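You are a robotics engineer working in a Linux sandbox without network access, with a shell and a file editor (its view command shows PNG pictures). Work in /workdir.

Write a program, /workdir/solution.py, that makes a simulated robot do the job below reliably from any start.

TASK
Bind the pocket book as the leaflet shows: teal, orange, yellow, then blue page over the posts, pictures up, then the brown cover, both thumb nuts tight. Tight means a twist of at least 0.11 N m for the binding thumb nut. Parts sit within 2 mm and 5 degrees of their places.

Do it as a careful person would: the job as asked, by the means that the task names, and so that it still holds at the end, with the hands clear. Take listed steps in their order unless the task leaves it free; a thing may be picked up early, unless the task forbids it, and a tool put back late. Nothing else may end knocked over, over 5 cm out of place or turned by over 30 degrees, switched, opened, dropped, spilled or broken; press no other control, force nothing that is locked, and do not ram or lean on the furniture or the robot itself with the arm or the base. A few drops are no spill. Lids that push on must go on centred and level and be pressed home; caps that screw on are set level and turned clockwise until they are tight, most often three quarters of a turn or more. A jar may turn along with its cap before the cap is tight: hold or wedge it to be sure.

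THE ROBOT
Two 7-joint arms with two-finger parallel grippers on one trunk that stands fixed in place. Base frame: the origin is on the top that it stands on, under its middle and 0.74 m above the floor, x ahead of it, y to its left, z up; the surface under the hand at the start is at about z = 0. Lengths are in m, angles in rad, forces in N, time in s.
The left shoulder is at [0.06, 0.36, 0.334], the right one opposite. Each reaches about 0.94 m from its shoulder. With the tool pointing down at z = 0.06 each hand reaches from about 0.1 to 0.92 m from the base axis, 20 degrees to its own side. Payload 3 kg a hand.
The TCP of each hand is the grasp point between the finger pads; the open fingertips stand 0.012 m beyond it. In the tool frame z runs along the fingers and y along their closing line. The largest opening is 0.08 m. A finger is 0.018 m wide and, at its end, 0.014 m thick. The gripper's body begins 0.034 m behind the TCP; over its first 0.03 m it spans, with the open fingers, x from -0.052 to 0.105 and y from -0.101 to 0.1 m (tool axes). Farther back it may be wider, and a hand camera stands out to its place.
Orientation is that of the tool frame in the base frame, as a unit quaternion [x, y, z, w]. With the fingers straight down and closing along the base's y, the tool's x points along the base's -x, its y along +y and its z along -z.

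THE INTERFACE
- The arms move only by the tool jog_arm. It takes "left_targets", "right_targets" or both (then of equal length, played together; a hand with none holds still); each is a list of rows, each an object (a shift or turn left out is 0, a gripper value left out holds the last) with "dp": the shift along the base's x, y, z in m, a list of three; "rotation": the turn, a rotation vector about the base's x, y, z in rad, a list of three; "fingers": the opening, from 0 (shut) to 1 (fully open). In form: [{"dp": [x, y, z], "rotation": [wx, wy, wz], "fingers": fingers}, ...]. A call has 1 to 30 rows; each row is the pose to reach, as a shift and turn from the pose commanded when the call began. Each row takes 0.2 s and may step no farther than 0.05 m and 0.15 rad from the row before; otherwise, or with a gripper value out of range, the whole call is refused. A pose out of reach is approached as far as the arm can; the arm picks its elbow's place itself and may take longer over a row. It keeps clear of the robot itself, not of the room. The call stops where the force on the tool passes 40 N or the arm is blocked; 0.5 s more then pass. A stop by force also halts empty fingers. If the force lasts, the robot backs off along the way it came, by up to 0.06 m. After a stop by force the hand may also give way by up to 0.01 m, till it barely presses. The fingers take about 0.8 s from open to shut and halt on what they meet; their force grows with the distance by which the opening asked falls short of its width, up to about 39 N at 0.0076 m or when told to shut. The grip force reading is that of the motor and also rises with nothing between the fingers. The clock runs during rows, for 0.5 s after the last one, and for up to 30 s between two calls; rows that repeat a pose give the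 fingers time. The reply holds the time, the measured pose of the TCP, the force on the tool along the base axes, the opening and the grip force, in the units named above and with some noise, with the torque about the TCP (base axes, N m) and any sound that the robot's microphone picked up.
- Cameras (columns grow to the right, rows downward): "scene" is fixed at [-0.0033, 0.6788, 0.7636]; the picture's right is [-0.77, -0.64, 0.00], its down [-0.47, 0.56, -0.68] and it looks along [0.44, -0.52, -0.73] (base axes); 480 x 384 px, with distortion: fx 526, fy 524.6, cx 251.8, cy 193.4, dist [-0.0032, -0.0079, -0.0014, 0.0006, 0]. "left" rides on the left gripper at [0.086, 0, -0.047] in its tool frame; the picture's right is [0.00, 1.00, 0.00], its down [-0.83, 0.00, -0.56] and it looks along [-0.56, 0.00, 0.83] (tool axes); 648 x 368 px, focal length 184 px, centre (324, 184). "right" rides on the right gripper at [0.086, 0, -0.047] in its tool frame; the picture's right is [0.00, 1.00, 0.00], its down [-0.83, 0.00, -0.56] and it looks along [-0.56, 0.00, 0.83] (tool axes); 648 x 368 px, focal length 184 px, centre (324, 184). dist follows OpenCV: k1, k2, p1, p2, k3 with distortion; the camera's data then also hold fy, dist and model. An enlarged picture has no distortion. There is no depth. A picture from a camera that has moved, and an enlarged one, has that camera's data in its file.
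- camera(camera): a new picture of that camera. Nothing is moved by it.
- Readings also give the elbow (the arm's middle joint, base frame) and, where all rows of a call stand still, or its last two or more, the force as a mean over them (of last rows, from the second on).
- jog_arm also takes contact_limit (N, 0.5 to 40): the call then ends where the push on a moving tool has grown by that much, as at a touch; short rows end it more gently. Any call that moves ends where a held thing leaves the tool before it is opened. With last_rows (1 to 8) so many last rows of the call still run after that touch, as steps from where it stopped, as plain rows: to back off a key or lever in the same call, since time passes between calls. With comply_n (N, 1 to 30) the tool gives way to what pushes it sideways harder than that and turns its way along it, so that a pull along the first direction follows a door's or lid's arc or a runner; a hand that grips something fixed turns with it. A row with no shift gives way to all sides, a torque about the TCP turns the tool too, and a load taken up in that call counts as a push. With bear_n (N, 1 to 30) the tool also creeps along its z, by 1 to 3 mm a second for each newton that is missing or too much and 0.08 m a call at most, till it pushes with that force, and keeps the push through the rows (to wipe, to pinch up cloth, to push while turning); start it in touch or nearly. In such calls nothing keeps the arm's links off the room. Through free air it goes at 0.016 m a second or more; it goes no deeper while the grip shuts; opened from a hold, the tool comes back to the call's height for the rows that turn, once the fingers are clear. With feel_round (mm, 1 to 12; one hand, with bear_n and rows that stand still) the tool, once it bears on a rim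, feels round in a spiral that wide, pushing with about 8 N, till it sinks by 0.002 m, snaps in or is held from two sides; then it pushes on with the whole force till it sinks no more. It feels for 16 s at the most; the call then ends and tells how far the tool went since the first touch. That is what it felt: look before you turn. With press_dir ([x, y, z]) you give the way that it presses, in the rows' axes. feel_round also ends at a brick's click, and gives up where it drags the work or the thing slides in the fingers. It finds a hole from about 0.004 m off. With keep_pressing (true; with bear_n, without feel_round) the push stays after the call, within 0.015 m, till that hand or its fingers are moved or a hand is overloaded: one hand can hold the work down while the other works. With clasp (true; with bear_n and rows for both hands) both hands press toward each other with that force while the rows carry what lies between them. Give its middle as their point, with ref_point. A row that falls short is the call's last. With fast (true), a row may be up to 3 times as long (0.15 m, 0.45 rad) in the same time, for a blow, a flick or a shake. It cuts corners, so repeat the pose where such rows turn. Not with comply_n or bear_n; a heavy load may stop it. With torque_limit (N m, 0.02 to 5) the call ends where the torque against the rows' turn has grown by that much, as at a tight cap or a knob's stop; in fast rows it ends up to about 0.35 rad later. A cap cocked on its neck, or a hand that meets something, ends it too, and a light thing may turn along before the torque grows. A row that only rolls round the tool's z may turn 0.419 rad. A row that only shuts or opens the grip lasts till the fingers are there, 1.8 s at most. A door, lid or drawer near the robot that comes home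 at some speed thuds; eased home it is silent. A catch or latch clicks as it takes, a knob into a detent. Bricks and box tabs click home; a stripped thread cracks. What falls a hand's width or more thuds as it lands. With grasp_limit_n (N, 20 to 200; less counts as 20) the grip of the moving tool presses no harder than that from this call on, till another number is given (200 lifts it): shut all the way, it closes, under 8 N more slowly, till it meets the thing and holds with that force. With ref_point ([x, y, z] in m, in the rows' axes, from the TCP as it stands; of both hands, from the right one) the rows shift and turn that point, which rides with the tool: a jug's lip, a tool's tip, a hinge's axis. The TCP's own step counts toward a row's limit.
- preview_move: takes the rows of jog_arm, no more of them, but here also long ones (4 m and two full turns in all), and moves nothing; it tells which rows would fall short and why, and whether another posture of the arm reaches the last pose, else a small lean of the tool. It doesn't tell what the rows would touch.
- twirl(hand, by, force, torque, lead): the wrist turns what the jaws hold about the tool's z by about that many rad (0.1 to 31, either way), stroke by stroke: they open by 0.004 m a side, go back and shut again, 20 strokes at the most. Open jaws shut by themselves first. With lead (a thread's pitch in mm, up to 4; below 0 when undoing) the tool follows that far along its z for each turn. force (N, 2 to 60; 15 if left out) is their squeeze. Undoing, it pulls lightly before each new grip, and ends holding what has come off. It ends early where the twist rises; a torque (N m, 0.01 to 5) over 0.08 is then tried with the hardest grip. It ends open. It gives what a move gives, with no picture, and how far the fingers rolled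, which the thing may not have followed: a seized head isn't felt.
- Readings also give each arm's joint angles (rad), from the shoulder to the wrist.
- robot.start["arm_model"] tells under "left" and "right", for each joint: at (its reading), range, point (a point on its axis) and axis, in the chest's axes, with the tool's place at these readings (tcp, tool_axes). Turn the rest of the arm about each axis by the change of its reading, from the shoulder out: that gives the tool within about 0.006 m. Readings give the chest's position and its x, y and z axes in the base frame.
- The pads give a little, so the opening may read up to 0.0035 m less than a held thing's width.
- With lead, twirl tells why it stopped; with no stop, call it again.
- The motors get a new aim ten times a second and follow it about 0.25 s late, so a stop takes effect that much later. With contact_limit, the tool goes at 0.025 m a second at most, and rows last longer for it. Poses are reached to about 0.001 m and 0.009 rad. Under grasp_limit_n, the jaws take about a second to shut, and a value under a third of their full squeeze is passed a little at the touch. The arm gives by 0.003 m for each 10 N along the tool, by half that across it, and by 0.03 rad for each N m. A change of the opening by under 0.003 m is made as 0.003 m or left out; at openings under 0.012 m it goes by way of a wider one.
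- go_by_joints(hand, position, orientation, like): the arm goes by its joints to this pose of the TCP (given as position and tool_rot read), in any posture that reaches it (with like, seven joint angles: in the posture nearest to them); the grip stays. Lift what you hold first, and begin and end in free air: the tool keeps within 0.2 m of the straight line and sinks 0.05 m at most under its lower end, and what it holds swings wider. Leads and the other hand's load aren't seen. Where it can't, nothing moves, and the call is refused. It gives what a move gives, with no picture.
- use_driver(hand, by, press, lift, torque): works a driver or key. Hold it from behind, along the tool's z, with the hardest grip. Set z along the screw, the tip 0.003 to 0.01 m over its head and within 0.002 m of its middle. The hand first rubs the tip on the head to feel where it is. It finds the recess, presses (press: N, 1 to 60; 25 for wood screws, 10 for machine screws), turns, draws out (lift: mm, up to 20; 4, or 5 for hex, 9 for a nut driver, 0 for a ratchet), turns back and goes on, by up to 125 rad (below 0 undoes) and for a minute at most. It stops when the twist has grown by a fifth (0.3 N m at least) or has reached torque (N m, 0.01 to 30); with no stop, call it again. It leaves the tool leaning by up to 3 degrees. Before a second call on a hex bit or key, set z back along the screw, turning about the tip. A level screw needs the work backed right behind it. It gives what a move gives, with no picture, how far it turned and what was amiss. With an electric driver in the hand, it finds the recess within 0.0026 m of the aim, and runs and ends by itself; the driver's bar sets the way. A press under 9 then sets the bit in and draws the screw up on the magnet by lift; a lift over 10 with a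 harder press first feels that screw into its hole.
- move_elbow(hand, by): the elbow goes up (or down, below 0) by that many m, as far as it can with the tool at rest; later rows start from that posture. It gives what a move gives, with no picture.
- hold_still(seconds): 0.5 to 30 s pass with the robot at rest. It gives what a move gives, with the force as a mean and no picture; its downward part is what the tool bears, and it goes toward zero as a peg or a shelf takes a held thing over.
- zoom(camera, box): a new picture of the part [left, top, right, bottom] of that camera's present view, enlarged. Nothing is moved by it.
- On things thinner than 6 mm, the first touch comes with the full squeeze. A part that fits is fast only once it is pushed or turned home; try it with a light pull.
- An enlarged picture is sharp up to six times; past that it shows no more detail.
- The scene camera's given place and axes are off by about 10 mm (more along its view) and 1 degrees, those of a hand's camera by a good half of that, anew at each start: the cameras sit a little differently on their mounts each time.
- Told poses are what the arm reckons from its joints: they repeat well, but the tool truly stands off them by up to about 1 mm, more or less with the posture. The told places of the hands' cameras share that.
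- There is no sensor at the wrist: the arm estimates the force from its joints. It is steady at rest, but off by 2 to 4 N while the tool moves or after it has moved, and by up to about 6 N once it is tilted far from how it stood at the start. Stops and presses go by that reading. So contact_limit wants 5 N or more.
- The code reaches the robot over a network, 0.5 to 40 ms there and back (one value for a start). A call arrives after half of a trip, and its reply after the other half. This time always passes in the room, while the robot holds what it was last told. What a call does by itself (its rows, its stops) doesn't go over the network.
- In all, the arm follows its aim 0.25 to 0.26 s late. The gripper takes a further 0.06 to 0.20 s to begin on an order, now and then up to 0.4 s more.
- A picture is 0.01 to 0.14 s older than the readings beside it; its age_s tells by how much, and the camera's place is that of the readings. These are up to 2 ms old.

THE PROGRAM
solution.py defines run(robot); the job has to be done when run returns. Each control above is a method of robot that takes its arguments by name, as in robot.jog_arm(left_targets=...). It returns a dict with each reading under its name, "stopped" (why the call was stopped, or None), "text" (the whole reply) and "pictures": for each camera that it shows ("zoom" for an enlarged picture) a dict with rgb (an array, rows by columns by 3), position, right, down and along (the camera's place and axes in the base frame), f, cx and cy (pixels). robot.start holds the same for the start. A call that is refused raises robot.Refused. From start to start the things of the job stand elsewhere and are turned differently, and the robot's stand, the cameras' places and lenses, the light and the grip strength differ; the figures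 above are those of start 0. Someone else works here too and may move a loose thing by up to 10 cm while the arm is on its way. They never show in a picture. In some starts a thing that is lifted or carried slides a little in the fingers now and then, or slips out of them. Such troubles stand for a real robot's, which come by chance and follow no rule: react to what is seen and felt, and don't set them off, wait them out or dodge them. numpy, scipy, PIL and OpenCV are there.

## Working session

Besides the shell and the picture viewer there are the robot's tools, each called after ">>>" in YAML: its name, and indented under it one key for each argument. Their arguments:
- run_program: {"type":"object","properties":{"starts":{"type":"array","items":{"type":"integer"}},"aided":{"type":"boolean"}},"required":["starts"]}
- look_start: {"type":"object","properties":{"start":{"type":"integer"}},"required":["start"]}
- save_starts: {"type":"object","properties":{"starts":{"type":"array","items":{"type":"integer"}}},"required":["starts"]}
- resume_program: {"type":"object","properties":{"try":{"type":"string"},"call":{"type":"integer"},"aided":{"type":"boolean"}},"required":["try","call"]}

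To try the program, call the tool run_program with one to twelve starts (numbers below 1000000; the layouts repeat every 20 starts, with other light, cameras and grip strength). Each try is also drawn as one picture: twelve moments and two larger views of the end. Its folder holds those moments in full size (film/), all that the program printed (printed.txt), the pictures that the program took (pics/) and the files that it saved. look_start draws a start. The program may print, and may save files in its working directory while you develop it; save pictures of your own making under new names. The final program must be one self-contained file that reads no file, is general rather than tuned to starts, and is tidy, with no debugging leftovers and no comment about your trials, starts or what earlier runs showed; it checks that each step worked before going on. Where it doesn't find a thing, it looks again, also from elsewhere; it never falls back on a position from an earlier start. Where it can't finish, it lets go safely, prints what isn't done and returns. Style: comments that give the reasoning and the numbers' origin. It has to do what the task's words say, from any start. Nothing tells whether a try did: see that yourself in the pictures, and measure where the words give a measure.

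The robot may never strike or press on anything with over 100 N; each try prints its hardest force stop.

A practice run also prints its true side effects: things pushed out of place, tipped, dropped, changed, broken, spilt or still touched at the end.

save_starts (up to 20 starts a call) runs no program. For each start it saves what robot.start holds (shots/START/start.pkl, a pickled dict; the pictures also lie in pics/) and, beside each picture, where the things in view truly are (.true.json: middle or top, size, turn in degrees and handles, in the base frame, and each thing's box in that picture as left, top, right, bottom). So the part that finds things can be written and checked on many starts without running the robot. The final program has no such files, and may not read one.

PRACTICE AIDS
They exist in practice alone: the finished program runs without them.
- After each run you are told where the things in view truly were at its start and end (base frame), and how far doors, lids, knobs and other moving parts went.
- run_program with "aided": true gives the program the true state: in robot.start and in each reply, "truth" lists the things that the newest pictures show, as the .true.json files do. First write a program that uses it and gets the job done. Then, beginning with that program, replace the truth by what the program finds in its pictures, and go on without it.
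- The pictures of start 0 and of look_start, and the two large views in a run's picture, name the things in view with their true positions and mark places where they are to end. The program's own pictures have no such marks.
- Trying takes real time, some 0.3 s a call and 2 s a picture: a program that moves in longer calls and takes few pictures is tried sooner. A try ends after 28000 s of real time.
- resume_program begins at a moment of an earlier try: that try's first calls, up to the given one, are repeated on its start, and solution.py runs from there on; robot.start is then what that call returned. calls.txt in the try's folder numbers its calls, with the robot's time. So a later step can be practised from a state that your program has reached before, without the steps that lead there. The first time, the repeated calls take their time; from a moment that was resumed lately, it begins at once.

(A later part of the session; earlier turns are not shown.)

```bash
cd /workdir; cat src/f_job.py
```

```text
# ---------------------------------------------------------------- the job

Grip = namedtuple("Grip", "pose width opening")   # the pose is the tool's, in the thing's frame
HOVER = 40 * MM          # the last look before a grasp is taken from this far above it
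FINGERTIP = (9, 12)      # mm from the TCP to a fingertip's corner, across and along the tool
# Near the table the hand can lean from camera low to camera high by this much.
TILTS = (-0.4, 0.8)

PITCH = 0.8 * MM / (2 * np.pi)   # the thread's travel per rad: an M5 post
# The wrist's headings, from the bearing of the post, between which a long stroke
# runs clockwise; both are 0.5 rad short of the joint's stops.
STROKE = (2.85, -1.45)
# Beside the other hand there is room for a sixth of a turn: two of the twelve facets of a nut's rim.
SHORT_STROKE = np.pi / 3
NUT_OPENING = 34 * MM
# Two pads on the facets of a 22 mm rim bear about 0.01 N m for each newton of squeeze
# before they slip. With 26 N that is over twice the 0.11 N m asked, and strips no thread.
LIGHT, TWISTING, FIRM = 20, 26, 36

# The right hand moves the book by its middle, between the nuts, with one pad on two tabs.
BOOK_GRIPS = [Grip(tool((0, -4 * MM, 15 * MM), yaw), 60 * MM, 78 * MM) for yaw in (0, np.pi)]
# While one nut is tightened the left hand holds the book's other end, leaning
# well away: on the blue tab at one end, above the teal tab at the other.
BOOK_HOLDS = [Grip(tool((55 * MM, -4 * MM, 16.5 * MM), 0, 0.9), 60 * MM, 80 * MM),
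              Grip(tool((-57 * MM, 0, 23 * MM), np.pi, 0.9), 52 * MM, 80 * MM)]


class Binder(Bench):
    """The left hand threads the sheets and holds the book; the right hand fits the nuts."""

    def __init__(self, robot):
        super().__init__(robot)
        self.failed = []     # tool poses at which a grasp has gone wrong
        self.tight = set()   # the posts whose nuts are tight

    # ------------------------------------------------------------ taking and putting down

    def can_take(self, hand, thing, grip, strained=True):
        goal = thing.pose @ grip.pose
        if any(np.linalg.norm((goal - other)[:3, 3]) < 6 * MM and np.linalg.norm(turn_of(inverse(other) @ goal)) < 0.4
               for other in self.failed):
            return False
        return (self.is_clear(hand, goal, grip.opening) and self.is_clear(hand, goal, grip.width, [thing])
                and hand.reaches(goal, strained) and hand.reaches(raised(goal, HOVER), strained)
                and all(self.is_clear(hand, raised(goal, up * MM), grip.opening) for up in (6, 15, 28)))

    def pick(self, hand, thing, grips, slack, squeeze):
        """Take a thing with the first grip there is room for. It is looked at from
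        above and again between the open fingers, since it may be moved at any time."""
        for _ in range(10):
            grip = next((grip for strained in (False, True) for grip in grips(thing)
                         if self.can_take(hand, thing, grip, strained)), None)
            if grip is None and self.failed:
                self.failed = []
                continue
            if grip is None:
                raise Cramped(f"there is no room for the fingers at the {thing.name}")
            goal = thing.pose @ grip.pose
            if not (self.visit(hand, [raised(goal, HOVER)], opening=grip.opening) and hand.can_pass(goal)):
                self.failed.append(goal)
                continue
            if not self.track(thing, [hand.look(thing, margin=15 * MM)], slack, 5 * MM):
                raise Setback(f"the {thing.name} isn't where it was")
            planned, goal = goal, thing.pose @ grip.pose
            if np.linalg.norm((goal - planned)[:2, 3]) < 4 * MM and self.can_take(hand, thing, grip):
                break
        else:
            raise Cramped(f"no grip on the {thing.name} can be reached")
        dev_note("grip", p6(grip.pose), round(grip.opening, 4), "at", p6(goal))  #DEV
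        self.failed.append(goal)   # till the step has worked
        # A grip that only just gets over a sheet's edge is taken on down to what the sheet
        # lies on. If that is another sheet, the fingers could pass its edge and take it too.
        deeper = 0
        if thing.name != "nut" and carry(grip.pose, make_fingers(grip.width).hull)[:, 2].min() > 0:
            stacked = any(thing.distance(other) < 3 * MM for other in self.things(thing, self.board))
            deeper = (0.5 if stacked else 3) * MM
        hand.feel(raised(goal, 15 * MM), step=0.02)
        if hand.stopped or not hand.feel(raised(goal, -deeper), step=(2 if deeper else 5) * MM):
            if hand.pose[2, 3] > goal[2, 3] + (1 if deeper else 2.5) * MM:
                raise Setback(f"a finger met something beside the {thing.name}")
            hand.move(raised(hand.aim, 0.4 * MM), pressing=True)
        before = thing.place.copy()
        if not self.track(thing, [hand.look(thing)], slack, 2 * MM) or np.linalg.norm(thing.place - before) > 3 * MM:
            raise Setback(f"the {thing.name} has moved")
        hand.grasp(grip.width, squeeze)
        held = inverse(hand.pose) @ thing.pose
        held[1, 3] = inverse(grip.pose)[1, 3]   # shutting has centred it
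        hand.load, hand.grip, hand.source = thing, held, hand.pose
        return grip

    def measure_load(self, hand, slack):
        """See how the thing lies in the fingers, since it may slide there."""
        thing = hand.load
        view = hand.look(thing, margin=12 * MM)
        if not self.track(thing, [view], slack, 3 * MM):
            guesses = [hand.pose @ pose((x * MM, 0, z * MM), (0, pitch, 0)) @ hand.grip
                       for x in (0, -7, 7) for z in (0, 6) for pitch in (0, -0.25, 0.25)]
            if best_fit(thing, guesses, slack * 3, [view], 4 * MM, [], enough=0.75) < SEEN:
                thing.pose = hand.pose @ hand.grip
                raise Setback(f"the {thing.name} can't be made out in the fingers")
        hand.grip = inverse(hand.pose) @ thing.pose

    def release(self, hand):
        """Open the fingers a little and rise clear."""
        hand.load = None
        hand.set_fingers(min(hand.opening + 12 * MM, hand.FULL_OPENING))
        hand.go(raised(hand.aim, HOVER))

    def put_down(self, hand, goal):
        self.travel(hand, raised(goal, 12 * MM), step=0.03)
        hand.feel(goal, step=3 * MM)
        self.release(hand)

    def withdraw(self, hand):
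        """After a setback: put down what is still held, and get the hand clear."""
        holding = hand.load and hand.opening > 10 * MM
        try:
            if holding and hand.load.name == "nut":
                self.stand_nut(hand.load)
            elif holding:
                self.put_down(hand, raised(hand.source, 3 * MM))   # it may have slid down by that much
        except Setback:
            if hand.load and hand.opening > 10 * MM:
                hand.feel(raised(hand.aim, 20 * MM - hand.aim[2, 3]))
        hand.load = None
        if hand.shut:
            hand.set_fingers(min(hand.opening + 8 * MM, hand.FULL_OPENING))
        if hand.aim[2, 3] < 0.09:
            hand.move(raised(hand.aim, HOVER), step=0.02)

    def persist(self, hand, step, tries):
        """Do a step, and after a setback again, telling it that it has to look anew."""
        for attempt in range(tries):
            try:
                step(attempt > 0)
                return self.failed.clear()
            except (Setback, hand.robot.Refused) as setback:
                print(f"Setback: {setback}")
                dev_note("SETBACK", setback)  #DEV
                self.withdraw(hand)
        raise Setback(f"{tries} tries failed")

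    # ------------------------------------------------------------ pages and cover

    def seat(self, height=0.0):
        """The next layer's pose on the book, or so much above it."""
        return raised(self.posts, stack_height(self.bound) * MM + height)

    def release_height(self, held):
        """How far above its seat a sheet is let go: the fingertips, which reach
        below it, stay just over the layer beneath."""
        return max(1.5 * MM, 1.2 * MM - carry(inverse(held), make_fingers(0).hull)[:, 2].min())

    def sheet_grips(self, sheet):
        """Grips on a sheet's long edges that also serve at the book, the best first."""
        options = []
        for (depth, cost), tilt, along, yaw in product([(3, 0), (1, 2), (-1.3, 4)], (0, 0.2, 0.45, 0.6, 0.75),
                                                       range(-49, 50, 7), (0, np.pi)):
            # The pad is 18 mm wide: it goes wholly on the tab or wholly off it.
            from_tab = abs(along - TABS.get(sheet.name, 1000))
            if 3 < from_tab < 22:
                continue
            tab = 8 * (from_tab <= 3)
            height = FINGERTIP[0] * np.sin(tilt) + FINGERTIP[1] * np.cos(tilt) - depth
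            relative = tool(np.array([along, -tab / 2, height]) * MM, yaw, tilt)
            # A leaned hand looks straight down at the sheet, but holds a shallow grip by a corner only.
            cost += abs(along) / 20 + 3 * abs(tilt - (CAMERA_DOWN if depth == 3 else 0)) + tab / 40 + yaw / 10
            options += [(cost + (9 - room) / 5, Grip(relative, (SHEET[1] + tab) * MM, (SHEET[1] + tab + 2 * room) * MM))
                        for room in (7, 4, 2.5)]
        for _, grip in sorted(options, key=lambda option: option[0]):
            if self.is_clear(self.left, sheet.pose @ grip.pose, grip.opening):
                goal = self.seat(self.release_height(inverse(grip.pose))) @ grip.pose
                if (self.left.reaches(goal) and self.left.reaches(raised(goal, HOVER))
                        and self.is_clear(self.left, goal, grip.width + 4 * MM, [sheet], 0.5 * MM)):
                    yield grip

    def holes(self, sheet):
        """How far a sheet's holes are from their seats: the larger miss sideways, and both heights."""
        holes = np.pad(POSTS, ((0, 0), (0, 1))) * MM
        miss = carry(inverse(self.seat()) @ sheet.pose, holes) - holes
        return np.linalg.norm(miss[:, :2], axis=1).max(), miss[:, 2]

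    def thread(self, sheet):
        """Carry the held sheet to the book and let it go low down on the posts."""
        hand = self.left
        # Pinched by its long edges, a sheet can slide and pitch, but not turn otherwise.
        slack = np.array([3 * MM, MM, 2 * MM, 0.02, 0.1, 0.02])
        tips = (POST_TOP - stack_height(self.bound)) * MM
        side = np.sign((inverse(self.posts) @ sheet.pose)[1, 3])

        def holding(height, x=0, y=0):
            return self.seat(height) @ pose((x, y, 0)) @ inverse(hand.grip)

        for _ in range(3):
            # From above the book the sheet hides it, so the book is checked on from beside it.
            # That view is good to a millimetre only; what was measured from above is better.
            self.travel(hand, holding(tips + 11 * MM, 0, side * 0.068), step=0.03)
            before = self.book.pose
            if not self.track_book([hand.look(self.book)]):
                raise Setback("the book has moved")
            if np.linalg.norm((self.book.points - self.book.at(before).points)[:, :2], axis=1).max() < 1.5 * MM:
                self.shift_book(before)
            self.travel(hand, holding(tips + 11 * MM), step=0.03)
            self.measure_load(hand, slack)
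            low = holding(self.release_height(hand.grip))
            if not (hand.reaches(low, True) and self.is_clear(hand, low, hand.opening + 4 * MM, [sheet], 0.5 * MM)):
                raise Setback(f"the {sheet.name} sheet has slid too far in the fingers")
            hand.go(holding(tips + 3 * MM))
            # The chamfers catch a hole from 1.1 mm off; a small circling on the way over them adds 0.5 mm.
            hand.feel(*[holding(tips + (1 - 0.35 * k) * MM, 0.7 * MM * np.cos(2.4 * k), 0.7 * MM * np.sin(2.4 * k))
                        for k in range(8)], holding(tips - 3 * MM), pressing=True)
            # A hole that has caught on a tip isn't felt: the sheet just pitches in the fingers.
            self.measure_load(hand, slack)
            dev_note("over tips", self.holes(sheet)[0] * 1000, self.holes(sheet)[1] * 1000, "tips", tips, hand.stopped)  #DEV
            if self.holes(sheet)[1].max() < tips - 1.2 * MM:
                any(hand.feel(holding(self.release_height(hand.grip)), step=3 * MM) for _ in range(3))
                self.measure_load(hand, slack)
                miss, heights = self.holes(sheet)
                dev_note("threading", round(miss * 1000, 2), heights * 1000, "tips", tips, hand.stopped)  #DEV
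                if miss < 2.5 * MM and heights.max() < min(tips - 2.5 * MM, self.release_height(hand.grip) + 3 * MM):
                    return self.release(hand)
            hand.go(raised(hand.aim, tips + 11 * MM - self.holes(sheet)[1].min()), step=0.01)
        raise Setback(f"the {sheet.name} sheet doesn't go over the posts")

    def pushes(self, sheet):
        """Ways to push a sheet lengthwise with the shut fingertips, the best first: where they start and end."""
        options = []
        for sense, length, across, (yaw, tilt), depth in product(
                (1, -1), (42, 25), (0, 10, -10, 20, -20), [(0, 0), (0, 0.3), (0, 0.55), (np.pi, 0), (np.pi, -0.3)], (4, 1.5)):
            end = carry(sheet.pose, np.array([-sense * SHEET[0] / 2, across, THICKNESS[sheet.name]]) * MM)
            axes = level(end, np.arctan2(*(sense * sheet.pose[1::-1, 0])))
            # The fingertips' front edge starts 6 mm short of the sheet's end, depth below its top.
            tips = make_fingers(0).at(tool((0, 0, 0), yaw, tilt)).points
            front = tips[tips[:, 2] < tips[:, 2].min() + 4 * MM, 0].max()
            start = axes @ tool((-front - 6 * MM, 0, -tips[:, 2].min() - depth * MM), yaw, tilt)
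            shift = axes[:3, 0] * length * MM
            # Best is about 0.085 m out of the row, on the side away from the robot.
            out = (sheet.place + shift - self.board.place)[0]
            cost = abs(abs(out) - 0.085) / 0.01 + 2 * (out < 0) + abs(across) / 10 + abs(tilt) + (4 - depth) / 4
            if not (self.leaflet and sheet.at(pose(shift) @ sheet.pose).distance(self.leaflet) < 10 * MM):
                options.append((cost, start, pose(shift + axes[:3, 0] * 6 * MM) @ start))
        return [option[1:] for option in sorted(options, key=lambda option: option[0])]

    def push_out(self, sheet):
        """A dropped sheet may lie too close to its neighbours for the fingers, or lean on
        them. Pushed lengthwise, first one end gets clear of them; pushed once more, it
        lies across the board's edge, where it can't lean sideways. The right hand
        helps out where the left one would have to work too near its own shoulder."""
        self.rest(self.left)
        for (start, end), hand in product(self.pushes(sheet), (self.left, self.right)):
            if (all(self.is_clear(hand, row, 0, [sheet], 0.7 * MM) for row in hand.way(start, end, 12 * MM))
< truncated lines 254-372 >
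...            raise Setback("the nut has slipped out of the fingers")
            if 1.6 * MM < depth < 5 * MM:
                hand.load, hand.aim = None, hand.aim if hand.stopped else over_post(tip - depth)
                self.nuts.remove(nut)
                self.on_post[post] = nut
                return True
            hand.go(raised(hand.aim, 14 * MM + depth), step=0.01)
        return False

    def measure_gap(self, post):
        """How far a nut on its post stands off the cover, to about 0.7 mm. One view can't
        tell the nut's height from its distance, but the book in it tells where the post is."""
        nut = self.on_post[post]
        views = [self.right.look(self.book, nut, margin=12 * MM)]
        if not (self.track_book(views, 3 * MM) or self.track_book(views, 8 * MM)):
            raise Setback("the book has moved")
        nut.pose = level((*self.post_foot(post)[:2], nut.place[2]))
        if not self.track(nut, views, np.array([0.05 * MM, 0.05 * MM, 2 * MM, 0.01, 0.01, 0.01]), 2 * MM):
            raise Setback("the nut isn't to be seen on its post")
        return nut.place[2] - self.post_foot(post)[2]

    def meet_nut(self, post, heading):
        """Bring the open fingers round a nut on its post, and give its gap."""
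        hand, nut = self.right, self.on_post[post]
        # Fingers that have just let go of it are better centred on it than the camera can tell.
        slack = 2.5 * MM if np.linalg.norm((nut.place - hand.aim[:3, 3])[:2]) < 8 * MM else 0

        def around():
            middle = hand.aim[:2, 3] if np.linalg.norm((nut.place - hand.aim[:3, 3])[:2]) < slack else nut.place[:2]
            # The fingertips go 8 mm down the rim, which leaves them room over the cover's gears.
            return tool((*middle, nut.place[2] + (NUT_HEIGHT + 4.3) * MM), heading)

        if hand.shut:
            hand.set_fingers(NUT_OPENING)
        if np.linalg.norm((around() - hand.aim)[:3, 3]) > 8 * MM:
            slack = 0
            self.travel(hand, raised(around(), 12 * MM), opening=NUT_OPENING)
            if not hand.feel(around()):
                raise Setback("a finger met something beside the nut")
        else:
            hand.go(around())
        gap = self.measure_gap(post)
        if np.linalg.norm((around() - hand.pose)[:3, 3]) > 1.2 * MM:
            hand.go(around())
        return gap

    def run_down(self, post):
        """Spin a nut down in long strokes. The book lies loose and would spin along
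        with a seated nut, so this ends about 0.8 mm short."""
        hand, nut = self.right, self.on_post[post]
        first, last = hand.bearing(nut.place) + np.array(STROKE)
        gaps = []
        for _ in range(12):
            # The errors of the views from a stroke's two ends largely cancel.
            gap = np.mean([*gaps, self.meet_nut(post, first)])
            dev_note("gap", round(gap * 1000, 2), dev_rel(nut))  #DEV
            if gap < 1.1 * MM:
                return hand.go(raised(hand.aim, HOVER))
            hand.grasp(NUT_WIDTH * MM, FIRM)
            turn, start = min(first - last, (gap - 0.8 * MM) / PITCH), tool(hand.aim[:3, 3], first)
            end = raised(start @ level((0, 0, 0), turn), -turn * PITCH)
            # Aiming 2.5 mm deeper pushes with 5 N, which starts the thread and keeps the book still.
            # Under that the hand also gives way by a sixth as much, away from its shoulder.
            push = pose(-2.5 * MM * (UP + level((0, 0, 0), hand.bearing(nut.place))[:3, 0] / 6))
            if not hand.move(push @ start, push @ end, pressing=True):
                raise Setback(f"the stroke was stopped: {hand.stopped}")
            hand.move(end, opening=NUT_OPENING, pressing=True)
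            hand.set_fingers(NUT_OPENING)
            nut.pose = raised(nut.pose, -turn * PITCH)
            gaps = [self.measure_gap(post)]
        raise Setback("the nut doesn't run down")

    def check_post(self, post):
        """See whether there is a nut on a post; one may have been left or have dropped there."""
        self.on_post.pop(post, None)
        nut = make_nut().at(level(self.post_foot(post) + 2.5 * MM * UP))
        views = self.look_round(self.right, nut, 0.14, 2, 10 * MM)
        if (self.track(nut, views, np.array([MM, MM, 3 * MM, 0.1, 0.1, 0.01]), 3 * MM)
                and np.linalg.norm((nut.place - self.post_foot(post))[:2]) < 2 * MM):
            self.on_post[post] = nut

    def fit_nut(self, post, anew):
        """Fetch a nut, put it on a post and run it most of the way down."""
        hand, nut = self.right, None
        if anew:
            self.find_book(hand)
            self.check_post(post)
        # A long stroke walks the book by a millimetre or two; it has to stay on its mat.
        self.slide_book(self.home, 25 * MM)
        for _ in range(6):
            if post in self.on_post:
                return self.run_down(post)
            nut = self.find_nut(nut)
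            grip = self.pick(hand, nut, self.nut_grips, np.array([3 * MM, 3 * MM, 0.3 * MM, 0.03, 0.03, 0.01]), FIRM)
            if not (grip.pose[2, 2] < -0.999 and self.offer_nut(nut, post)):
                hand.go(raised(hand.aim, 20 * MM))
                self.stand_nut(nut)
        raise Setback("the nut doesn't get onto its post")

    # ------------------------------------------------------------ tightening

    def slide_book(self, goal, tolerance):
        """Move the book on its mat till no part of it is farther than a tolerance from a pose."""
        hand = self.right
        for _ in range(4):
            miss = np.linalg.norm((self.book.points - self.book.at(goal).points)[:, :2], axis=1).max()
            dev_note("book miss", round(miss * 1000, 1))  #DEV
            if miss < tolerance:
                return
            grips = [grip for grip in BOOK_GRIPS if all(hand.reaches(end @ grip.pose) for end in (self.book.pose, goal))]
            if not grips:
                raise Setback("the right hand can't reach the book's middle")
            grip = min(grips, key=lambda grip: abs(hand.heading(self.book.pose @ grip.pose) - hand.heading(hand.aim)))
            self.travel(hand, raised(self.book.pose @ grip.pose, HOVER), opening=grip.opening)
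            if not self.track_book([hand.look(self.book, margin=15 * MM)], 4 * MM):
                raise Setback("the book isn't where it was")
            if not hand.feel(self.book.pose @ grip.pose):
                raise Setback("a finger met something beside the book")
            hand.grasp(grip.width, LIGHT)
            # It is eased off the mat a little, or lifted over the mat's edge if it has got off it.
            height = goal[2, 3] + (0.5 * MM if abs(goal[2, 3] - self.book.place[2]) < 3 * MM else 6 * MM)
            hand.go(*[raised(end, height - end[2, 3]) @ grip.pose for end in (self.book.pose, goal)], step=0.01)
            hand.move(goal @ grip.pose, pressing=True)
            self.shift_book(goal)
            self.release(hand)
            if not self.track_book([hand.look(self.book, margin=15 * MM)], 4 * MM):
                raise Setback("the book hasn't come along")
        raise Setback("the book doesn't stay where it is put")

    def hold_way(self, post, book):
        """The left hand's poses on its way in to hold the book at a pose: from the
        side, since the right hand is in front of it and the leaflet behind."""
        axes = book @ level((0, 0, 0), np.pi * post)
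        return [axes @ pose(shift) @ inverse(axes) @ book @ BOOK_HOLDS[post].pose
                for shift in [(0.02, 0.2, 0.15), (0.02, 0.1, 0.1), (0.02, 0, 0.06), (0, 0, 0)]]

    def work_pose(self, post):
        """How the book is to lie for tightening a nut: with that nut toward the robot,
        and turned so that the left wrist, which leans the other way, misses the leaflet."""
        def room(book):
            palm = self.left.palm.at(book @ BOOK_HOLDS[post].pose)
            return min(palm.distance(self.leaflet), 10 * MM) if self.leaflet else 0

        poses = [level(self.home[:3, 3] - (back * MM, 0, 0), yaw + np.pi * post)
                 for back, yaw in product((10, 20, 28), (0.4, 0.5, 0.3, 0.6, 0.7, 0.2))]
        for book in sorted(poses, key=room, reverse=True):
            if (all(self.left.reaches(goal) for goal in self.hold_way(post, book))
                    and any(self.right.reaches(book @ grip.pose) for grip in BOOK_GRIPS)):
                dev_note("work pose", p6(book), "room", round(room(book) * 1000))  #DEV
                return book
        raise Setback("there is no way to hold the book with both hands")

    def short_stroke(self, steps):
        """Take the nut between the fingers, turn it clockwise in steps and go back
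        with them open. Gives the openings that were read while they were shut."""
        hand, start = self.right, self.right.aim
        hand.grasp(NUT_WIDTH * MM, TWISTING)
        widths = [hand.opening]
        for step in range(1, steps + 1):
            if not hand.move(start @ level((0, 0, 0), SHORT_STROKE * step / steps), pressing=True):
                raise Setback(f"the stroke was stopped: {hand.stopped}")
            widths.append(hand.opening)
        hand.set_fingers(NUT_OPENING)
        dev_stroke(self, steps, widths)  #DEV
        if not hand.move(raised(start, -SHORT_STROKE * PITCH), pressing=True):
            raise Setback(f"the hand was stopped on its way back: {hand.stopped}")
        return widths

    def turn_tight(self, gap):
        """The arm's torque reading is too coarse for 0.11 N m, so the grip serves as a
        torque limiter. When its pads slip they ride over the corners between the rim's
        facets, which opens and shuts them by 0.45 mm. The opening may read in steps of
        0.23 mm, so less than two such steps is only a hint, to be followed by a closer look."""
        slipped, turned = False, 0
        # The pages give by 0.5 mm under the nut, and the gap may be 0.8 mm more than measured.
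        for _ in range(int((max(gap, -0.5 * MM) + 1.6 * MM) / (SHORT_STROKE * PITCH))):
            widths = self.short_stroke(7 if slipped else 3)
            if slipped and np.ptp(widths) > 0.35 * MM:
                return
            slipped = min(np.diff(widths).max(), -np.diff(widths).min()) > 0.12 * MM
            turned += not slipped
            if turned > 1:
                self.tight.clear()   # the pages are squeezed further, which eases the other nut
        if not slipped:
            raise Setback("the nut doesn't get tight")

    def tighten(self, post, anew):
        """Hold the book with the left hand and turn a nut tight with the right."""
        right, left, nut = self.right, self.left, self.on_post[post]
        self.rest(left)
        if anew:
            self.find_book(right)
        self.slide_book(self.work_pose(post), 5 * MM)
        # The strokes run to both sides of where the hands' bodies lie parallel.
        middle = np.arctan2(*((self.book.pose @ BOOK_HOLDS[post].pose)[:3, 3] - self.post_foot(post))[1::-1])
        self.meet_nut(post, middle)
        way = self.hold_way(post, self.book.pose)
        self.travel(left, way[0], opening=BOOK_HOLDS[post].opening)
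        if not left.can_pass(*way[1:]):
            raise Setback("the left hand can't get to the book")
        try:
            left.go(*way[1:3])
            if not left.feel(way[3]):
                raise Setback("the left hand met something on its way to the book")
            left.grasp(BOOK_HOLDS[post].width, FIRM)
            dev_note("holding", round(left.opening * 1000, 1), left.force, left.elbow)  #DEV
            # Taking hold has moved the book a little.
            self.measure_gap(post)
            right.go(tool((*nut.place[:2], right.aim[2, 3]), middle + SHORT_STROKE / 2))
            gap = self.meet_nut(post, middle + SHORT_STROKE / 2)
            dev_note("gap", round(gap * 1000, 2), dev_rel(nut))  #DEV
            self.turn_tight(gap)
            nut.place[2] = self.post_foot(post)[2]
            gap = self.measure_gap(post)
            dev_note("gap at end", round(gap * 1000, 2), dev_rel(nut))  #DEV
            if gap > MM:
                raise Setback("the nut has stuck before it is down on the cover")
            self.tight.add(post)
        finally:
            if right.shut:
                right.set_fingers(NUT_OPENING)
            left.set_fingers(BOOK_HOLDS[post].opening)
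            left.go(*[goal for goal in way[2::-1] if goal[2, 3] > left.aim[2, 3] - 5 * MM] or way[:1])
            self.rest(left)
        right.go(raised(right.aim, HOVER))

    def put_book_back(self, anew):
        self.rest(self.left)
        if anew:
            self.find_book(self.right)
        self.slide_book(self.home, 1.5 * MM)

    # ------------------------------------------------------------ all of it

    def ready_right(self):
        """Calibrate the right camera, also from both ends of the long strokes."""
        hand, point = self.right, self.book.place + (0, 0, 0.095)
        self.overview(hand)
        self.calibrate(hand, also=[tool(point, hand.bearing(point) + yaw) for yaw in STROKE])

    def work(self):
        # The hands start close over the leaflet's top.
        for hand in (self.left, self.right):
            hand.go(raised(hand.aim, 0.06))
        self.rest(self.right)
        self.persist(self.left, lambda anew: self.survey(), 3)
        dev_stage(self, "pages")  #DEV
        for name in ORDER[self.bound:]:
            self.persist(self.left, lambda anew: self.bind(name, anew), 14)
        self.rest(self.left)
        dev_stage(self, "nuts")  #DEV
        self.persist(self.right, lambda anew: self.ready_right(), 3)
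        for post in range(len(POSTS)):
            self.persist(self.right, lambda anew: self.fit_nut(post, anew), 10)
        dev_stage(self, "tighten")  #DEV
        # The nuts are turned by turns till one is found still tight after the other.
        try:
            for post in (0, 1) * 4:
                self.persist(self.right, lambda anew: self.tighten(post, anew), 4)
                if len(self.tight) == len(POSTS):
                    return
            raise Setback("the nuts don't stay tight")
        finally:
            self.persist(self.right, self.put_book_back, 3)

    def leave(self):
        """Let go of all and take the hands away."""
        for hand in (self.right, self.left):
            try:
                self.withdraw(hand)
                self.rest(hand)
            except (Setback, hand.robot.Refused) as setback:
                print(f"The {hand.side} hand couldn't be taken to its rest: {setback}")


def run(robot):
    binder = Binder(robot)
    try:
        binder.work()
        print("The book is bound, and both nuts are tight.")
    except (Setback, robot.Refused) as setback:
        print(f"Stopped: {setback}. Not on the posts: {', '.join(ORDER[binder.bound:]) or 'nothing'}. "
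              f"Nuts not tight: {len(POSTS) - len(binder.tight)}.")
    binder.leave()
```

```bash
cd /workdir; sed -n 250,378p src/f_job.py
```

```text
        helps out where the left one would have to work too near its own shoulder."""
        self.rest(self.left)
        for (start, end), hand in product(self.pushes(sheet), (self.left, self.right)):
            if (all(self.is_clear(hand, row, 0, [sheet], 0.7 * MM) for row in hand.way(start, end, 12 * MM))
                    and all(self.is_clear(hand, raised(start, up * MM), 0, (), 0.7 * MM) for up in (0, 15))
                    and all(hand.reaches(goal) for goal in (start, end, raised(start, HOVER), raised(end, HOVER)))
                    and self.visit(hand, [raised(start, 20 * MM)], opening=0)):
                dev_note("push", hand.side, p6(start), p6(end))  #DEV
                if hand.feel(start):
                    hand.feel(end)
                hand.move(pose(4 * MM * unit((start - end)[:3, 3])) @ hand.aim)
                return hand.go(raised(hand.aim, HOVER))

    def is_seated(self, sheet):
        miss, heights = self.holes(sheet)
        dev_note("seated?", round(miss * 1000, 2), heights * 1000, round(lean_of(sheet.pose), 3))  #DEV
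        return miss < 2 * MM and np.abs(heights).max() < 1.5 * MM and lean_of(sheet.pose) < 0.04

    def bind(self, name, anew):
        """Put the next page or the cover on the posts."""
        hand, sheet = self.left, self.sheets[name]
        if anew or sheet.pose is None:
            self.rest(self.right)
            self.find_sheet(sheet)
            if not self.is_seated(sheet):
                self.find_book(hand)
        if not self.is_seated(sheet):
            if lean_of(sheet.pose) > np.pi / 2:
                raise Setback(f"the {name} sheet lies face down")
            try:
                self.pick(hand, sheet, self.sheet_grips, FLAT, 25)
            except Cramped:
                self.push_out(sheet)
                raise
            self.thread(sheet)
            sheet.pose = self.seat()
        views = [hand.look(sheet, self.book)]
        if not (self.track(sheet, views, FLAT * (1, 1, 2, 4, 4, 1), 2.5 * MM) and self.is_seated(sheet)):
            raise Setback(f"the {name} sheet doesn't lie on the book")
        del self.sheets[name]
        self.bound += 1
        self.book = make_book(self.bound).at(self.posts)
        self.track_book(views, MM)
        self.track_posts(views)

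    # ------------------------------------------------------------ getting a nut onto its post

    def post_foot(self, post):
        """The point of a post that is level with the cover's top."""
        return carry(self.posts, np.array([*POSTS[post], stack_height(self.bound)]) * MM)

    def nut_grips(self, nut):
        """Grips across a nut's rim, the best first. Only one along its axis can
        screw it on; with any other it is first stood upright somewhere."""
        axis = nut.pose[:3, 2] if lean_of(nut.pose) > UPRIGHT else UP
        nut.pose = level(nut.place, np.arctan2(axis[1], axis[0])) @ pose(turn=(0, np.arccos(axis[2]), 0))
        options = []
        for spin, pitch, depth in product(np.radians(np.arange(0, 360, 15)), np.arange(-15, 16) / 5, (3, 1)):
            # The fingertips pass the middle of the rim, 9 mm up the nut, by depth.
            relative = tool((0, 0, 9 * MM), spin, pitch) @ pose((0, 0, (depth - FINGERTIP[1]) * MM))
            goal = nut.pose @ relative
            lean, roll = np.pi - lean_of(goal), abs(goal[2, 1])
            if lean < 0.9 and roll < 0.35:
                cost = (10 * abs(pitch - np.clip(pitch, *TILTS)) + 4 * (pitch != 0) + lean + 2 * roll + (3 - depth) / 2
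                        + abs(self.right.heading(goal) - self.right.heading(self.right.aim)) / 5)
                options += [(cost + (9 - room) / 5, Grip(relative, NUT_WIDTH * MM, (NUT_WIDTH + 2 * room) * MM))
                            for room in (8, 4)]
        return [grip for _, grip in sorted(options, key=lambda option: option[0])]

    def stand_nut(self, nut):
        """Set the held nut down as nearly upright as the hand can, on the nearest
        open, level place where upright fingers can take it again."""
        hand = self.right
        tilt = np.clip(np.arctan2(hand.grip[0, 2], -hand.grip[2, 2]), *TILTS)
        room = Thing("room", [cylinder((0, 0), 70, (1, 40))])
        spots = [nut.place + (x, y, 0) for x in np.arange(-10, 11) * 0.02 for y in np.arange(-10, 11) * 0.02]
        for spot in sorted(spots, key=lambda spot: np.linalg.norm(spot - nut.place)):
            room.pose = level((*spot[:2], self.ground(spot, nut)))
            if not (all(abs(self.ground(point, nut) - room.place[2]) < MM for point in room.points[:40:5])
                    and room.place[2] < (BOARD_TOP + 2) * MM
                    and all(room.distance(thing) > 0 for thing in self.things(nut))):
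                continue
            regrip = tool(room.place + 18 * MM * UP, hand.bearing(spot))
            if not (all(hand.reaches(raised(regrip, up)) for up in (-0.03, 0.08))
                    and self.is_roomy(hand, pose((0.03, 0, 0)) @ regrip)):
                continue
            for yaw in sorted(hand.bearing(spot) + np.arange(-3, 7) / 2, key=lambda y: abs(y - hand.heading(hand.aim))):
                goal = tool((0, 0, 0), yaw, tilt)
                lowest = min(part.points[:, 2].min() for part in (nut.at(goal @ hand.grip), hand.fingers.at(goal)))
                goal = pose(room.place - (*(goal @ hand.grip)[:2, 3], lowest - 1.2 * MM)) @ goal
                if (hand.reaches(goal) and hand.reaches(raised(goal, 0.06))
                        and self.is_clear(hand, goal, NUT_OPENING, [nut])):
                    dev_note("stand", p6(goal @ hand.grip), round(tilt, 2))  #DEV
                    return self.put_down(hand, goal)
        raise Setback("there is no place to stand the nut")

    def offer_nut(self, nut, post):
        """Put the held nut on a post. False if it doesn't sit true in the fingers."""
        hand = self.right
        slack = np.array([0.7 * MM, 0.7 * MM, 0.7 * MM, 0.05, 0.05, 0.01])
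        tip = (POST_TOP - stack_height(self.bound)) * MM

        def over_post(height):
            upright = tool((0, 0, 0), hand.bearing(self.post_foot(post)) + STROKE[0])
            return pose(self.post_foot(post) + height * UP - (upright @ hand.grip)[:3, 3]) @ upright

        self.travel(hand, over_post(tip + 14 * MM), step=0.03)
        for _ in range(3):
            self.measure_load(hand, slack)
            dev_note("held nut", p6(hand.grip), round(lean_of(nut.pose), 3))  #DEV
            if lean_of(nut.pose) > 0.07 or np.linalg.norm(hand.grip[:2, 3]) > 4 * MM or hand.grip[2, 3] > 22 * MM:
                return False
            views = [hand.look(self.book)]
            if not self.track_book(views, 3 * MM):
                raise Setback("the book has moved")
            self.track_posts(views)
            hand.go(over_post(tip + 2 * MM))
            # The nut slides about 3 mm down the post before the thread stops it.
            hand.feel(over_post(tip - 6 * MM), step=1.5 * MM, pressing=True)
            depth = tip - (nut.place - self.post_foot(post))[2]
            dev_note("offered", round(depth * 1000, 2), hand.stopped)  #DEV
            if hand.opening < 10 * MM:
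                raise Setback("the nut has slipped out of the fingers")
            if 1.6 * MM < depth < 5 * MM:
                hand.load, hand.aim = None, hand.aim if hand.stopped else over_post(tip - depth)
                self.nuts.remove(nut)
                self.on_post[post] = nut
                return True
            hand.go(raised(hand.aim, 14 * MM + depth), step=0.01)
```

```bash
cd /workdir; cat src/e_bench.py
```

```text
# ---------------------------------------------------------------- the bench

# A thing counts as seen where this share of its edges is borne out. Right fits
# reach 0.6 to 0.9; outlines laid anywhere else stay under about 0.4.
SEEN = 0.5

# Where the cameras survey the bench from, in turn, and where an idle hand waits:
# all above the leaflet's top, and the waiting places beyond the other hand's work.
STATIONS = {"left": [(0.42, 0.10), (0.37, 0.20), (0.38, 0.02)],
            "right": [(0.38, -0.12), (0.36, 0.02), (0.40, -0.25)]}
STATION_HEIGHT = 0.41
RESTS = {"left": [tool((0.36, 0.50, 0.33), 0, 0.6), tool((0.40, 0.45, 0.40), 0, 0.3)],
         "right": [tool((0.50, -0.30, 0.40)), tool((0.45, -0.22, 0.40)), tool((0.42, -0.12, 0.36), 0.8)]}
# The bench stands in a corner, whose walls lie this far behind and to the right of the board's middle.
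CORNER = np.array([0.40, -0.75])
# Leaned by this much, a hand's camera looks straight down.
CAMERA_DOWN = 0.6
# A nut that seems to lean by less stands upright: it can rest no nearer to upright than 0.3 rad.
UPRIGHT = 0.15


class Bench:
    """What is known of the things on the bench, and the ways to look at them
    and to move among them."""

    def __init__(self, robot):
        self.left, self.right = Hand(robot, "left"), Hand(robot, "right")
        self.board, self.leaflet = make_board(), None
        self.bound, self.book = 0, make_book(0)   # how many layers are on the posts, and the whole stack
        self.posts = None                         # the posts' own pose: the layers have play on them
        self.home = None                          # the book's place on the mat
        self.sheets = {name: make_sheet(name) for name in ORDER}   # those still to be bound
        self.nuts, self.on_post = [], {}          # the nuts that lie about, and those on the posts

    def things(self, *but):
        every = [self.board, self.book, *self.sheets.values(), *self.nuts, *self.on_post.values()]
        return [thing for thing in every if thing.pose is not None and thing not in but]

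    def ground(self, point, *but):
        """The height of the highest surface under a point."""
        heights = np.arange(0.06, 0, -MM / 2)
        line = np.column_stack([np.tile(point[:2], (len(heights), 1)), heights])
        return max(heights[thing.gap(line) <= 0].max(initial=0) for thing in self.things(*but))

    # ------------------------------------------------------------ moving

    def is_clear(self, hand, goal, opening, but=(), finger_room=MM):
        """Whether a hand at a pose keeps off the table, the things and the other hand."""
        fingers, palm = make_fingers(opening).at(goal), hand.palm.at(goal)
        return (all(part.points[:, 2].min() > room and all(part.distance(t) > room for t in self.things(*but))
                    for part, room in [(fingers, finger_room), (palm, 3 * MM)])
                and self.is_roomy(hand, goal))

    def is_roomy(self, hand, goal):
        """Whether it keeps well off the large obstacles, whose shapes are only roughly known."""
        other = self.right if hand is self.left else self.left
        large = [other.palm.at(other.pose), other.fingers.at(other.pose), self.leaflet]
        parts = [hand.palm.at(goal), hand.fingers.at(goal)]
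        if self.home is not None:
            back, side = self.home[:2, 3] + CORNER
            # A ball of twine lies along the side wall.
            if any(part.points[:, 0].max() > back - 0.02 or part.points[:, 1].min() < side + 0.08 for part in parts):
                return False
        return all(part.distance(thing) > 15 * MM for part in parts for thing in large if thing)

    def spares_elbow(self, hand, rows):
        """Whether the elbow, some 0.09 m thick on each side, stays off the side wall.
        Till the board is found, the wall may be as near as the robot's stand allows."""
        limit = -0.42 if self.home is None else self.home[1, 3] + CORNER[1] + 0.13
        path = hand.elbow_path(rows)[:, 1]
        if path.min() < min(limit, path[0] - 5 * MM): dev_note("   elbow would reach", round(path.min(), 3))  #DEV
        return path.min() > min(limit, path[0] - 5 * MM)

    def route(self, hand, goal):
        """The poses to pass on the way to a goal, high enough to clear the book's
        posts and nuts; None if there is no way."""
        parts = [hand.fingers, hand.palm]
        parts += [hand.load.at(hand.grip)] if hand.load else []
        ceiling = max([thing.points[:, 2].max() for thing in self.things(hand.load)], default=0) + 7 * MM

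        def over(frame):
            lowest = min(carry(frame, part.points)[:, 2].min() for part in parts)
            return raised(frame, max(0, ceiling - lowest))

        start, end = over(hand.aim), over(goal)
        middle = (start + end)[:3, 3] / 2
        # Where the straight way passes too near the leaflet, the hand does its turning
        # nearer the robot or higher up; too near the shoulder, it does so farther out.
        places = [middle + shift for shift in [(-0.05, 0, 0), (-0.1, 0, 0.05), (-0.05, 0, 0.2),
                                               (0.07, 0.03, 0), (0.14, 0.05, 0.1)]]
        places += [(x, -y * hand.sense, z) for x, y, z in [(0.3, 0.05, 0.2), (0.4, 0.1, 0.33), (0.46, 0.2, 0.42)]]
        detours = [[]] + [[pose(place - frame[:3, 3]) @ frame for frame in (start, end)] for place in places]
        for detour in detours:
            stops = [start, *detour, end]
            rows = [row for a, b in zip(stops, stops[1:]) for row in hand.way(a, b, 0.04)]
            if all(self.is_roomy(hand, row) for row in rows[:-1]):
                sag = max(over(row)[2, 3] - row[2, 3] for row in rows)
                stops = [raised(stop, sag) for stop in stops]
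                stops = [stop for stop in stops if not any(np.allclose(stop, p) for p in (hand.aim, goal))]
                if self.spares_elbow(hand, hand.rows([*stops, goal])) and hand.can_pass(*stops, goal):
                    return [*stops, goal]
        return None

    def visit(self, hand, goals, **options):
        """Go to the first of some poses that there is a way to. False if there is none."""
        for goal in islice(goals, 12):
            if np.linalg.norm((goal - hand.aim)[:3, 3]) > 0.15:
                hand.raise_elbow(0.6)
            stops = self.route(hand, goal) or hand.raise_elbow(0.2) and self.route(hand, goal)
            if stops:
                hand.go(*stops, **options)
                return True
            dev_note("   no way to", hand.side, p6(goal))  #DEV
        return False

    def travel(self, hand, goal, **options):
        if not self.visit(hand, [goal], **options):
            raise Setback(f"there is no clear way for the {hand.side} hand")

    def rest(self, hand):
        """Take a hand out of the other's way. The places after the first serve as stages on the way to it."""
        for _ in RESTS[hand.side]:
            if np.abs(hand.aim - RESTS[hand.side][0]).max() < 0.02:
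                return
            if not self.visit(hand, RESTS[hand.side]):
                raise Setback(f"the {hand.side} hand has no clear way to its rest")
            hand.raise_elbow(0.3)

    def viewpoints(self, hand, point, distance, tilts, cost):
        """Poses from which a hand's camera can look at a point, in the order of a cost."""
        poses = [hand.camera_to(point, distance, yaw, tilt)
                 for yaw in np.radians(np.arange(0, 360, 30)) for tilt in tilts]
        return (goal for goal in sorted(poses, key=cost)
                if hand.reaches(goal) and self.is_clear(hand, goal, hand.FULL_OPENING, finger_room=12 * MM))

    def look_round(self, hand, thing, distance, count, margin):
        """Close views of a thing from directions at least 25 degrees apart."""
        views = []
        while len(views) < count:
            goals = (goal for back in (0, 0.05, 0.1)
                     for goal in self.viewpoints(hand, thing.place, distance + back, (0, 0.3, CAMERA_DOWN),
                                                 lambda goal: len(hand.way(hand.aim, goal, 1)))
                     if all((goal @ hand.mount)[:3, 2] @ view.told[:3, 2] < 0.9 for view in views))
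            if not self.visit(hand, goals, opening=hand.FULL_OPENING):
                break
            views.append(hand.look(thing, margin=margin))
        if not views:
            raise Setback(f"the {hand.side} hand can't get a close look at the {thing.name}")
        return views

    # ------------------------------------------------------------ finding

    def overview(self, hand):
        """The bench from above: two enlarged halves and the whole picture."""
        goals = [hand.camera_to((x, y, 0), STATION_HEIGHT, 0, CAMERA_DOWN)
                 for x, y in np.roll(STATIONS[hand.side], -hand.surveys, 0)]
        hand.surveys += 1
        if not self.visit(hand, (goal for goal in goals if self.is_roomy(hand, goal)), opening=hand.FULL_OPENING):
            raise Setback(f"the {hand.side} hand can't get over the bench")
        size = hand.lens.rgb.shape[1::-1] * 2
        views = [hand.picture(np.multiply(box, size))
                 for box in [(0.02, 0.12, 0.6, 0.7), (0.4, 0.12, 0.98, 0.7), (0, 0, 1, 1)]]
        if hand.wood is None:
            # Most of such a picture is the bare table.
            hand.wood = np.median([np.median(tones(view.rgb)[..., 1:], (0, 1)) for view in views[:2]], 0)
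        return views

    def spot(self, thing, chart, views):
        """Find the board, the book or a sheet in an overview, lying about flat."""
        name = ["back", *ORDER][self.bound] if thing is self.book else thing.name
        shape = thing.blocks[0]
        places = chart.search(name, shape, 2)
        dev_note("spot", thing.name, [round(float(p[0]), 2) for p in places])  #DEV
        thing.pose = None
        if places[0][0] < 0.5:
            return False
        nearest = [min(views[:2], key=lambda view: abs(view.project(places[0][1][:3, 3])[0] - view.rgb.shape[1] / 2)[0])]
        top = shape.middle[2] + shape.half[2]
        rest = {self.board: 0, self.book: MAT_TOP * MM}.get(thing, RAIL_TOP * MM)
        guesses = [guess for score, place in places if score > places[0][0] - 0.1
                   for guess in sheet_guesses(along_sight(place, nearest[0], rest + top), top / MM)]
        best_fit(thing, guesses, FLAT, nearest, 4 * MM, [])
        return True

    def spot_nuts(self, views):
        """Note the loose nuts that an overview shows. Gives all places worth a close
        look, the likeliest first; what is printed on the pages and the leaflet can look much like brass."""
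        chart = Chart(views, level((0.35, -0.05, 15 * MM)), (0.7, 1.1), 1.5 * MM)
        self.nuts, found = [], []
        for score, place in chart.search("nut", make_nut().blocks[0], 80):
            point = place[:3, 3]
            sight = [point[None], views[0].frame[:3, 3]]
            if score < 0.4 or any(nut.hides(*sight)[0] for nut in self.on_post.values()):
                continue
            printed = any(thing.hides(*sight)[0] or thing.gap(point) < 12 * MM for thing in self.things(self.board))
            printed = printed or bool(self.leaflet and self.leaflet.hides(*sight)[0])
            floor = self.ground(along_sight(place, views[0], self.ground(point))[:3, 3])
            nut = make_nut().at(raised(along_sight(place, views[0], floor + 11 * MM), -11 * MM))
            found.append((score - printed, nut))
        found.sort(key=lambda entry: -entry[0])
        self.nuts = [nut for score, nut in found[:len(POSTS) - len(self.on_post)] if score > 0.6]
        dev_note("nuts", [(round(float(s), 2), np.round(n.place, 3).tolist()) for s, n in found[:4]])  #DEV
        return [nut for _, nut in found[:4]]

    def survey(self):
        """Find the board, the book, the leaflet and all loose things, and
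        calibrate the left camera on the way."""
        hand = self.left
        views = self.overview(hand)
        chart = Chart(views, level((0.35, 0.1, 21 * MM)), (0.6, 1.2))
        if not (self.spot(self.board, chart, views) and self.spot(self.book, chart, views)):
            raise Setback("the back cover on its mat isn't to be seen")
        self.leaflet = find_leaflet(Chart(views[2:], level(self.board.place + (0.26, 0, 0)), (0.3, 1.0), 4 * MM))
        self.calibrate(hand, views[:2])
        # The rails lie unevenly, and the back cover is laid out the same way round as they are.
        if self.board.pose[:3, 0] @ self.book.pose[:3, 0] < 0:
            self.board.pose = self.board.pose @ level((0, 0, 0), np.pi)
        chart = Chart(views, level((0.35, 0.1, 21 * MM)), (0.6, 1.2))
        for sheet in self.sheets.values():
            self.spot(sheet, chart, views)
        self.spot_nuts(views)

    def calibrate(self, hand, far_views=(), also=()):
        """Learn how a hand's camera really sits: only with the right mount do the
        mat and the book come out at one place from all sides. Four views are taken
        as differently turned and leaned as the arm allows, and one from each pose in also."""
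        middle = hand.bearing(self.book.place) + 0.3 * hand.sense

        def views_like(yaw, tilt):
            return self.viewpoints(hand, self.book.place, 0.17, (0.3, 0.5, 0.7), lambda goal: (
                abs(hand.heading(goal) - middle - yaw) + abs(np.pi - lean_of(goal) - tilt)))

        choices = [views_like(*wanted) for wanted in [(-1.1, 0.3), (-0.4, 0.7), (0.4, 0.3), (1.1, 0.7)]]
        views = [hand.look(self.book, margin=30 * MM) for goals in choices + [[goal] for goal in also]
                 if self.visit(hand, goals, opening=hand.FULL_OPENING)]
        if len(views) < 3:
            raise Setback(f"the {hand.side} hand can't get enough close looks at the book")
        things, slacks = [self.board, self.book], [FLAT, FLAT]
        heights = [thing.place[2] for thing in things] if hand is self.right else [0, MAT_TOP * MM]
        for reach in (12 * MM, 5 * MM, 2 * MM):
            for thing, height in zip(things, heights):
                thing.pose = level((*thing.place[:2], height), yaw_of(thing.pose))
            fit(things, slacks, views + list(far_views) * (reach < 3 * MM), reach, calibrate=True)
            if reach < 10 * MM:
                # From afar it is hard to tell on which side the posts are.
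                best_fit(self.book, [self.book.pose @ level((0, 0, 0), yaw) for yaw in (0, np.pi)],
                         FLAT, views, MM, [])
        scores = [support(self.book, [view]) for view in views]
        dev_note("calibrated", hand.side, p6(hand.correction), np.round(scores, 2), self.book, self.board)  #DEV
        if min(scores) < SEEN:
            hand.correction = np.eye(4)
            raise Setback(f"the {hand.side} camera's views of the book don't agree")
        self.track_posts(views)
        # The book's place is the middle of the mat. The two arms measure a little differently.
        self.home = level((*self.board.place[:2], self.book.place[2]), yaw_of(self.board.pose))
        if abs(self.home[2, 3] - MAT_TOP * MM) > 3 * MM:
            self.home[2, 3] = MAT_TOP * MM

    def track(self, thing, views, slack, reach):
        """Refit a thing that should be about where it was. False, and no change, if it isn't."""
        twin, others = thing.at(thing.pose), self.things(thing, self.board)
        fit([twin], [slack], views, reach, others)
        score = support(twin, views, others)
        dev_note("track", round(score, 2), "moved", p6(inverse(thing.pose) @ twin.pose), twin)  #DEV
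        if score >= SEEN:
            thing.pose = twin.pose
        return score >= SEEN

    def track_posts(self, views):
        posts = Thing("posts", post_blocks(stack_height(self.bound))).at(self.book.pose)
        fit([posts], [np.array([0.3 * MM, 0.3 * MM, 0.1 * MM, 1e-3, 1e-3, 0.005])], views, 0.6 * MM,
            self.things(self.book, self.board))
        self.posts = level(posts.place, yaw_of(posts.pose))
        dev_note("posts", p6(inverse(self.book.pose) @ self.posts), p6(self.posts))  #DEV

    def shift_book(self, frame):
        """Note that the book, with the nuts on it, is at a new pose."""
        change = frame @ inverse(self.book.pose)
        self.book.pose, self.posts = frame, change @ self.posts
        for nut in self.on_post.values():
            nut.pose = change @ nut.pose

    def track_book(self, views, reach=2 * MM):
        """One view hardly tells a thing's height, so a book on the mat starts from the mat's."""
        twin = self.book.at(level(self.book.place, yaw_of(self.book.pose)))
        if abs(twin.place[2] - self.home[2, 3]) < 3 * MM:
            twin.place[2] = self.home[2, 3]
        others = self.things(self.book, self.board)
        fit([twin], [FLAT], views, reach, others)
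        score = support(twin, views, others)
        dev_note("book", round(score, 2), "moved", p6(inverse(self.book.pose) @ twin.pose), twin)  #DEV
        if score >= SEEN:
            self.shift_book(twin.pose)
        return score >= SEEN

    def find_book(self, hand):
        """Measure the book from close by; if it isn't where it was, look for it from above."""
        views = self.look_round(hand, self.book, 0.16, 2, 15 * MM)
        if not self.track_book(views, 5 * MM):
            before, far = self.book.pose, self.overview(hand)
            found = self.spot(self.book, Chart(far, level((0.35, 0.1, 30 * MM)), (0.6, 1.2)), far)
            guess, self.book.pose = self.book.pose, before
            if not found:
                raise Setback("the book isn't to be seen")
            self.shift_book(guess)
            views = self.look_round(hand, self.book, 0.16, 2, 15 * MM)
            twin = self.book.at(guess)
            guesses = [raised(guess, drop * MM) @ level((0, 0, 0), yaw) for drop in (0, -10, -19) for yaw in (0, np.pi)]
            if best_fit(twin, guesses, LOOSE, views, 6 * MM, self.things(self.book, self.board)) < SEEN:
                raise Setback("the book can't be made out")
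            self.shift_book(twin.pose)
        self.track_posts(views)

    def find_sheet(self, sheet):
        """Look for a sheet that has dropped or been moved, and check on the others."""
        hand = self.left
        views = self.overview(hand)
        chart = Chart(views, level((0.35, 0.1, 21 * MM)), (0.6, 1.2))
        if not self.spot(sheet, chart, views):
            raise Setback(f"the {sheet.name} sheet isn't to be seen")
        for other in self.sheets.values():
            # One that it has fallen on is partly hidden, and is taken to be where it was.
            if other is not sheet and (other.pose is None or other.distance(sheet) > 5 * MM
                                       and support(other, views[:2], [sheet], MM) < SEEN):
                self.spot(other, chart, views)
        self.spot_nuts(views)
        views = self.look_round(hand, sheet, 0.18, 2, 25 * MM)
        chart = Chart(views[:1], level(sheet.place + THICKNESS[sheet.name] * MM * UP), (0.22, 0.22))
        guesses = [guess for _, place in chart.search(sheet.name, sheet.blocks[0], 2)
                   for guess in sheet_guesses(place, THICKNESS[sheet.name], leaning=True)]
        score = best_fit(sheet, guesses, LOOSE, views, 6 * MM, [])
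        dev_note("found", round(score, 2), sheet)  #DEV
        if score < SEEN:
            raise Setback(f"the {sheet.name} sheet can't be made out")
        for other in self.sheets.values():
            if other is not sheet and other.pose is not None:
                self.track(other, views, FLAT, 2 * MM)

    def find_nut(self, hint=None):
        """A loose nut, measured from close by. A hint says where one was last seen."""
        hand = self.right
        for nut in [hint] if hint else self.spot_nuts(self.overview(hand)):
            views = self.look_round(hand, nut, 0.14, 2, 22 * MM)
            chart = Chart(views[:1], level(nut.place + 9 * MM * UP), (0.08, 0.08), MM)
            middle = chart.search("nut", nut.blocks[0], 1)[0][1][:3, 3]
            twin = nut.at(nut.pose)
            score = best_fit(twin, nut_guesses(middle), np.array([0.008, 0.008, 0.008, 0.4, 0.4, 0.01]),
                             views, 3 * MM, [], enough=0.76)
            dev_note("found", round(score, 2), twin)  #DEV
            if score > 0.6 and all(np.linalg.norm(twin.place - n.place) > 15 * MM for n in self.on_post.values()):
                floor = self.ground(twin.place, *self.nuts)
                if lean_of(twin.pose) < UPRIGHT and abs(twin.place[2] - floor) < 2.5 * MM:
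                    twin.pose = level((*twin.place[:2], floor))
                self.nuts = [twin] + [n for n in self.nuts if n is not nut and np.linalg.norm(n.place - twin.place) > 0.02]
                return twin
        raise Setback("no loose nut is to be seen")
```

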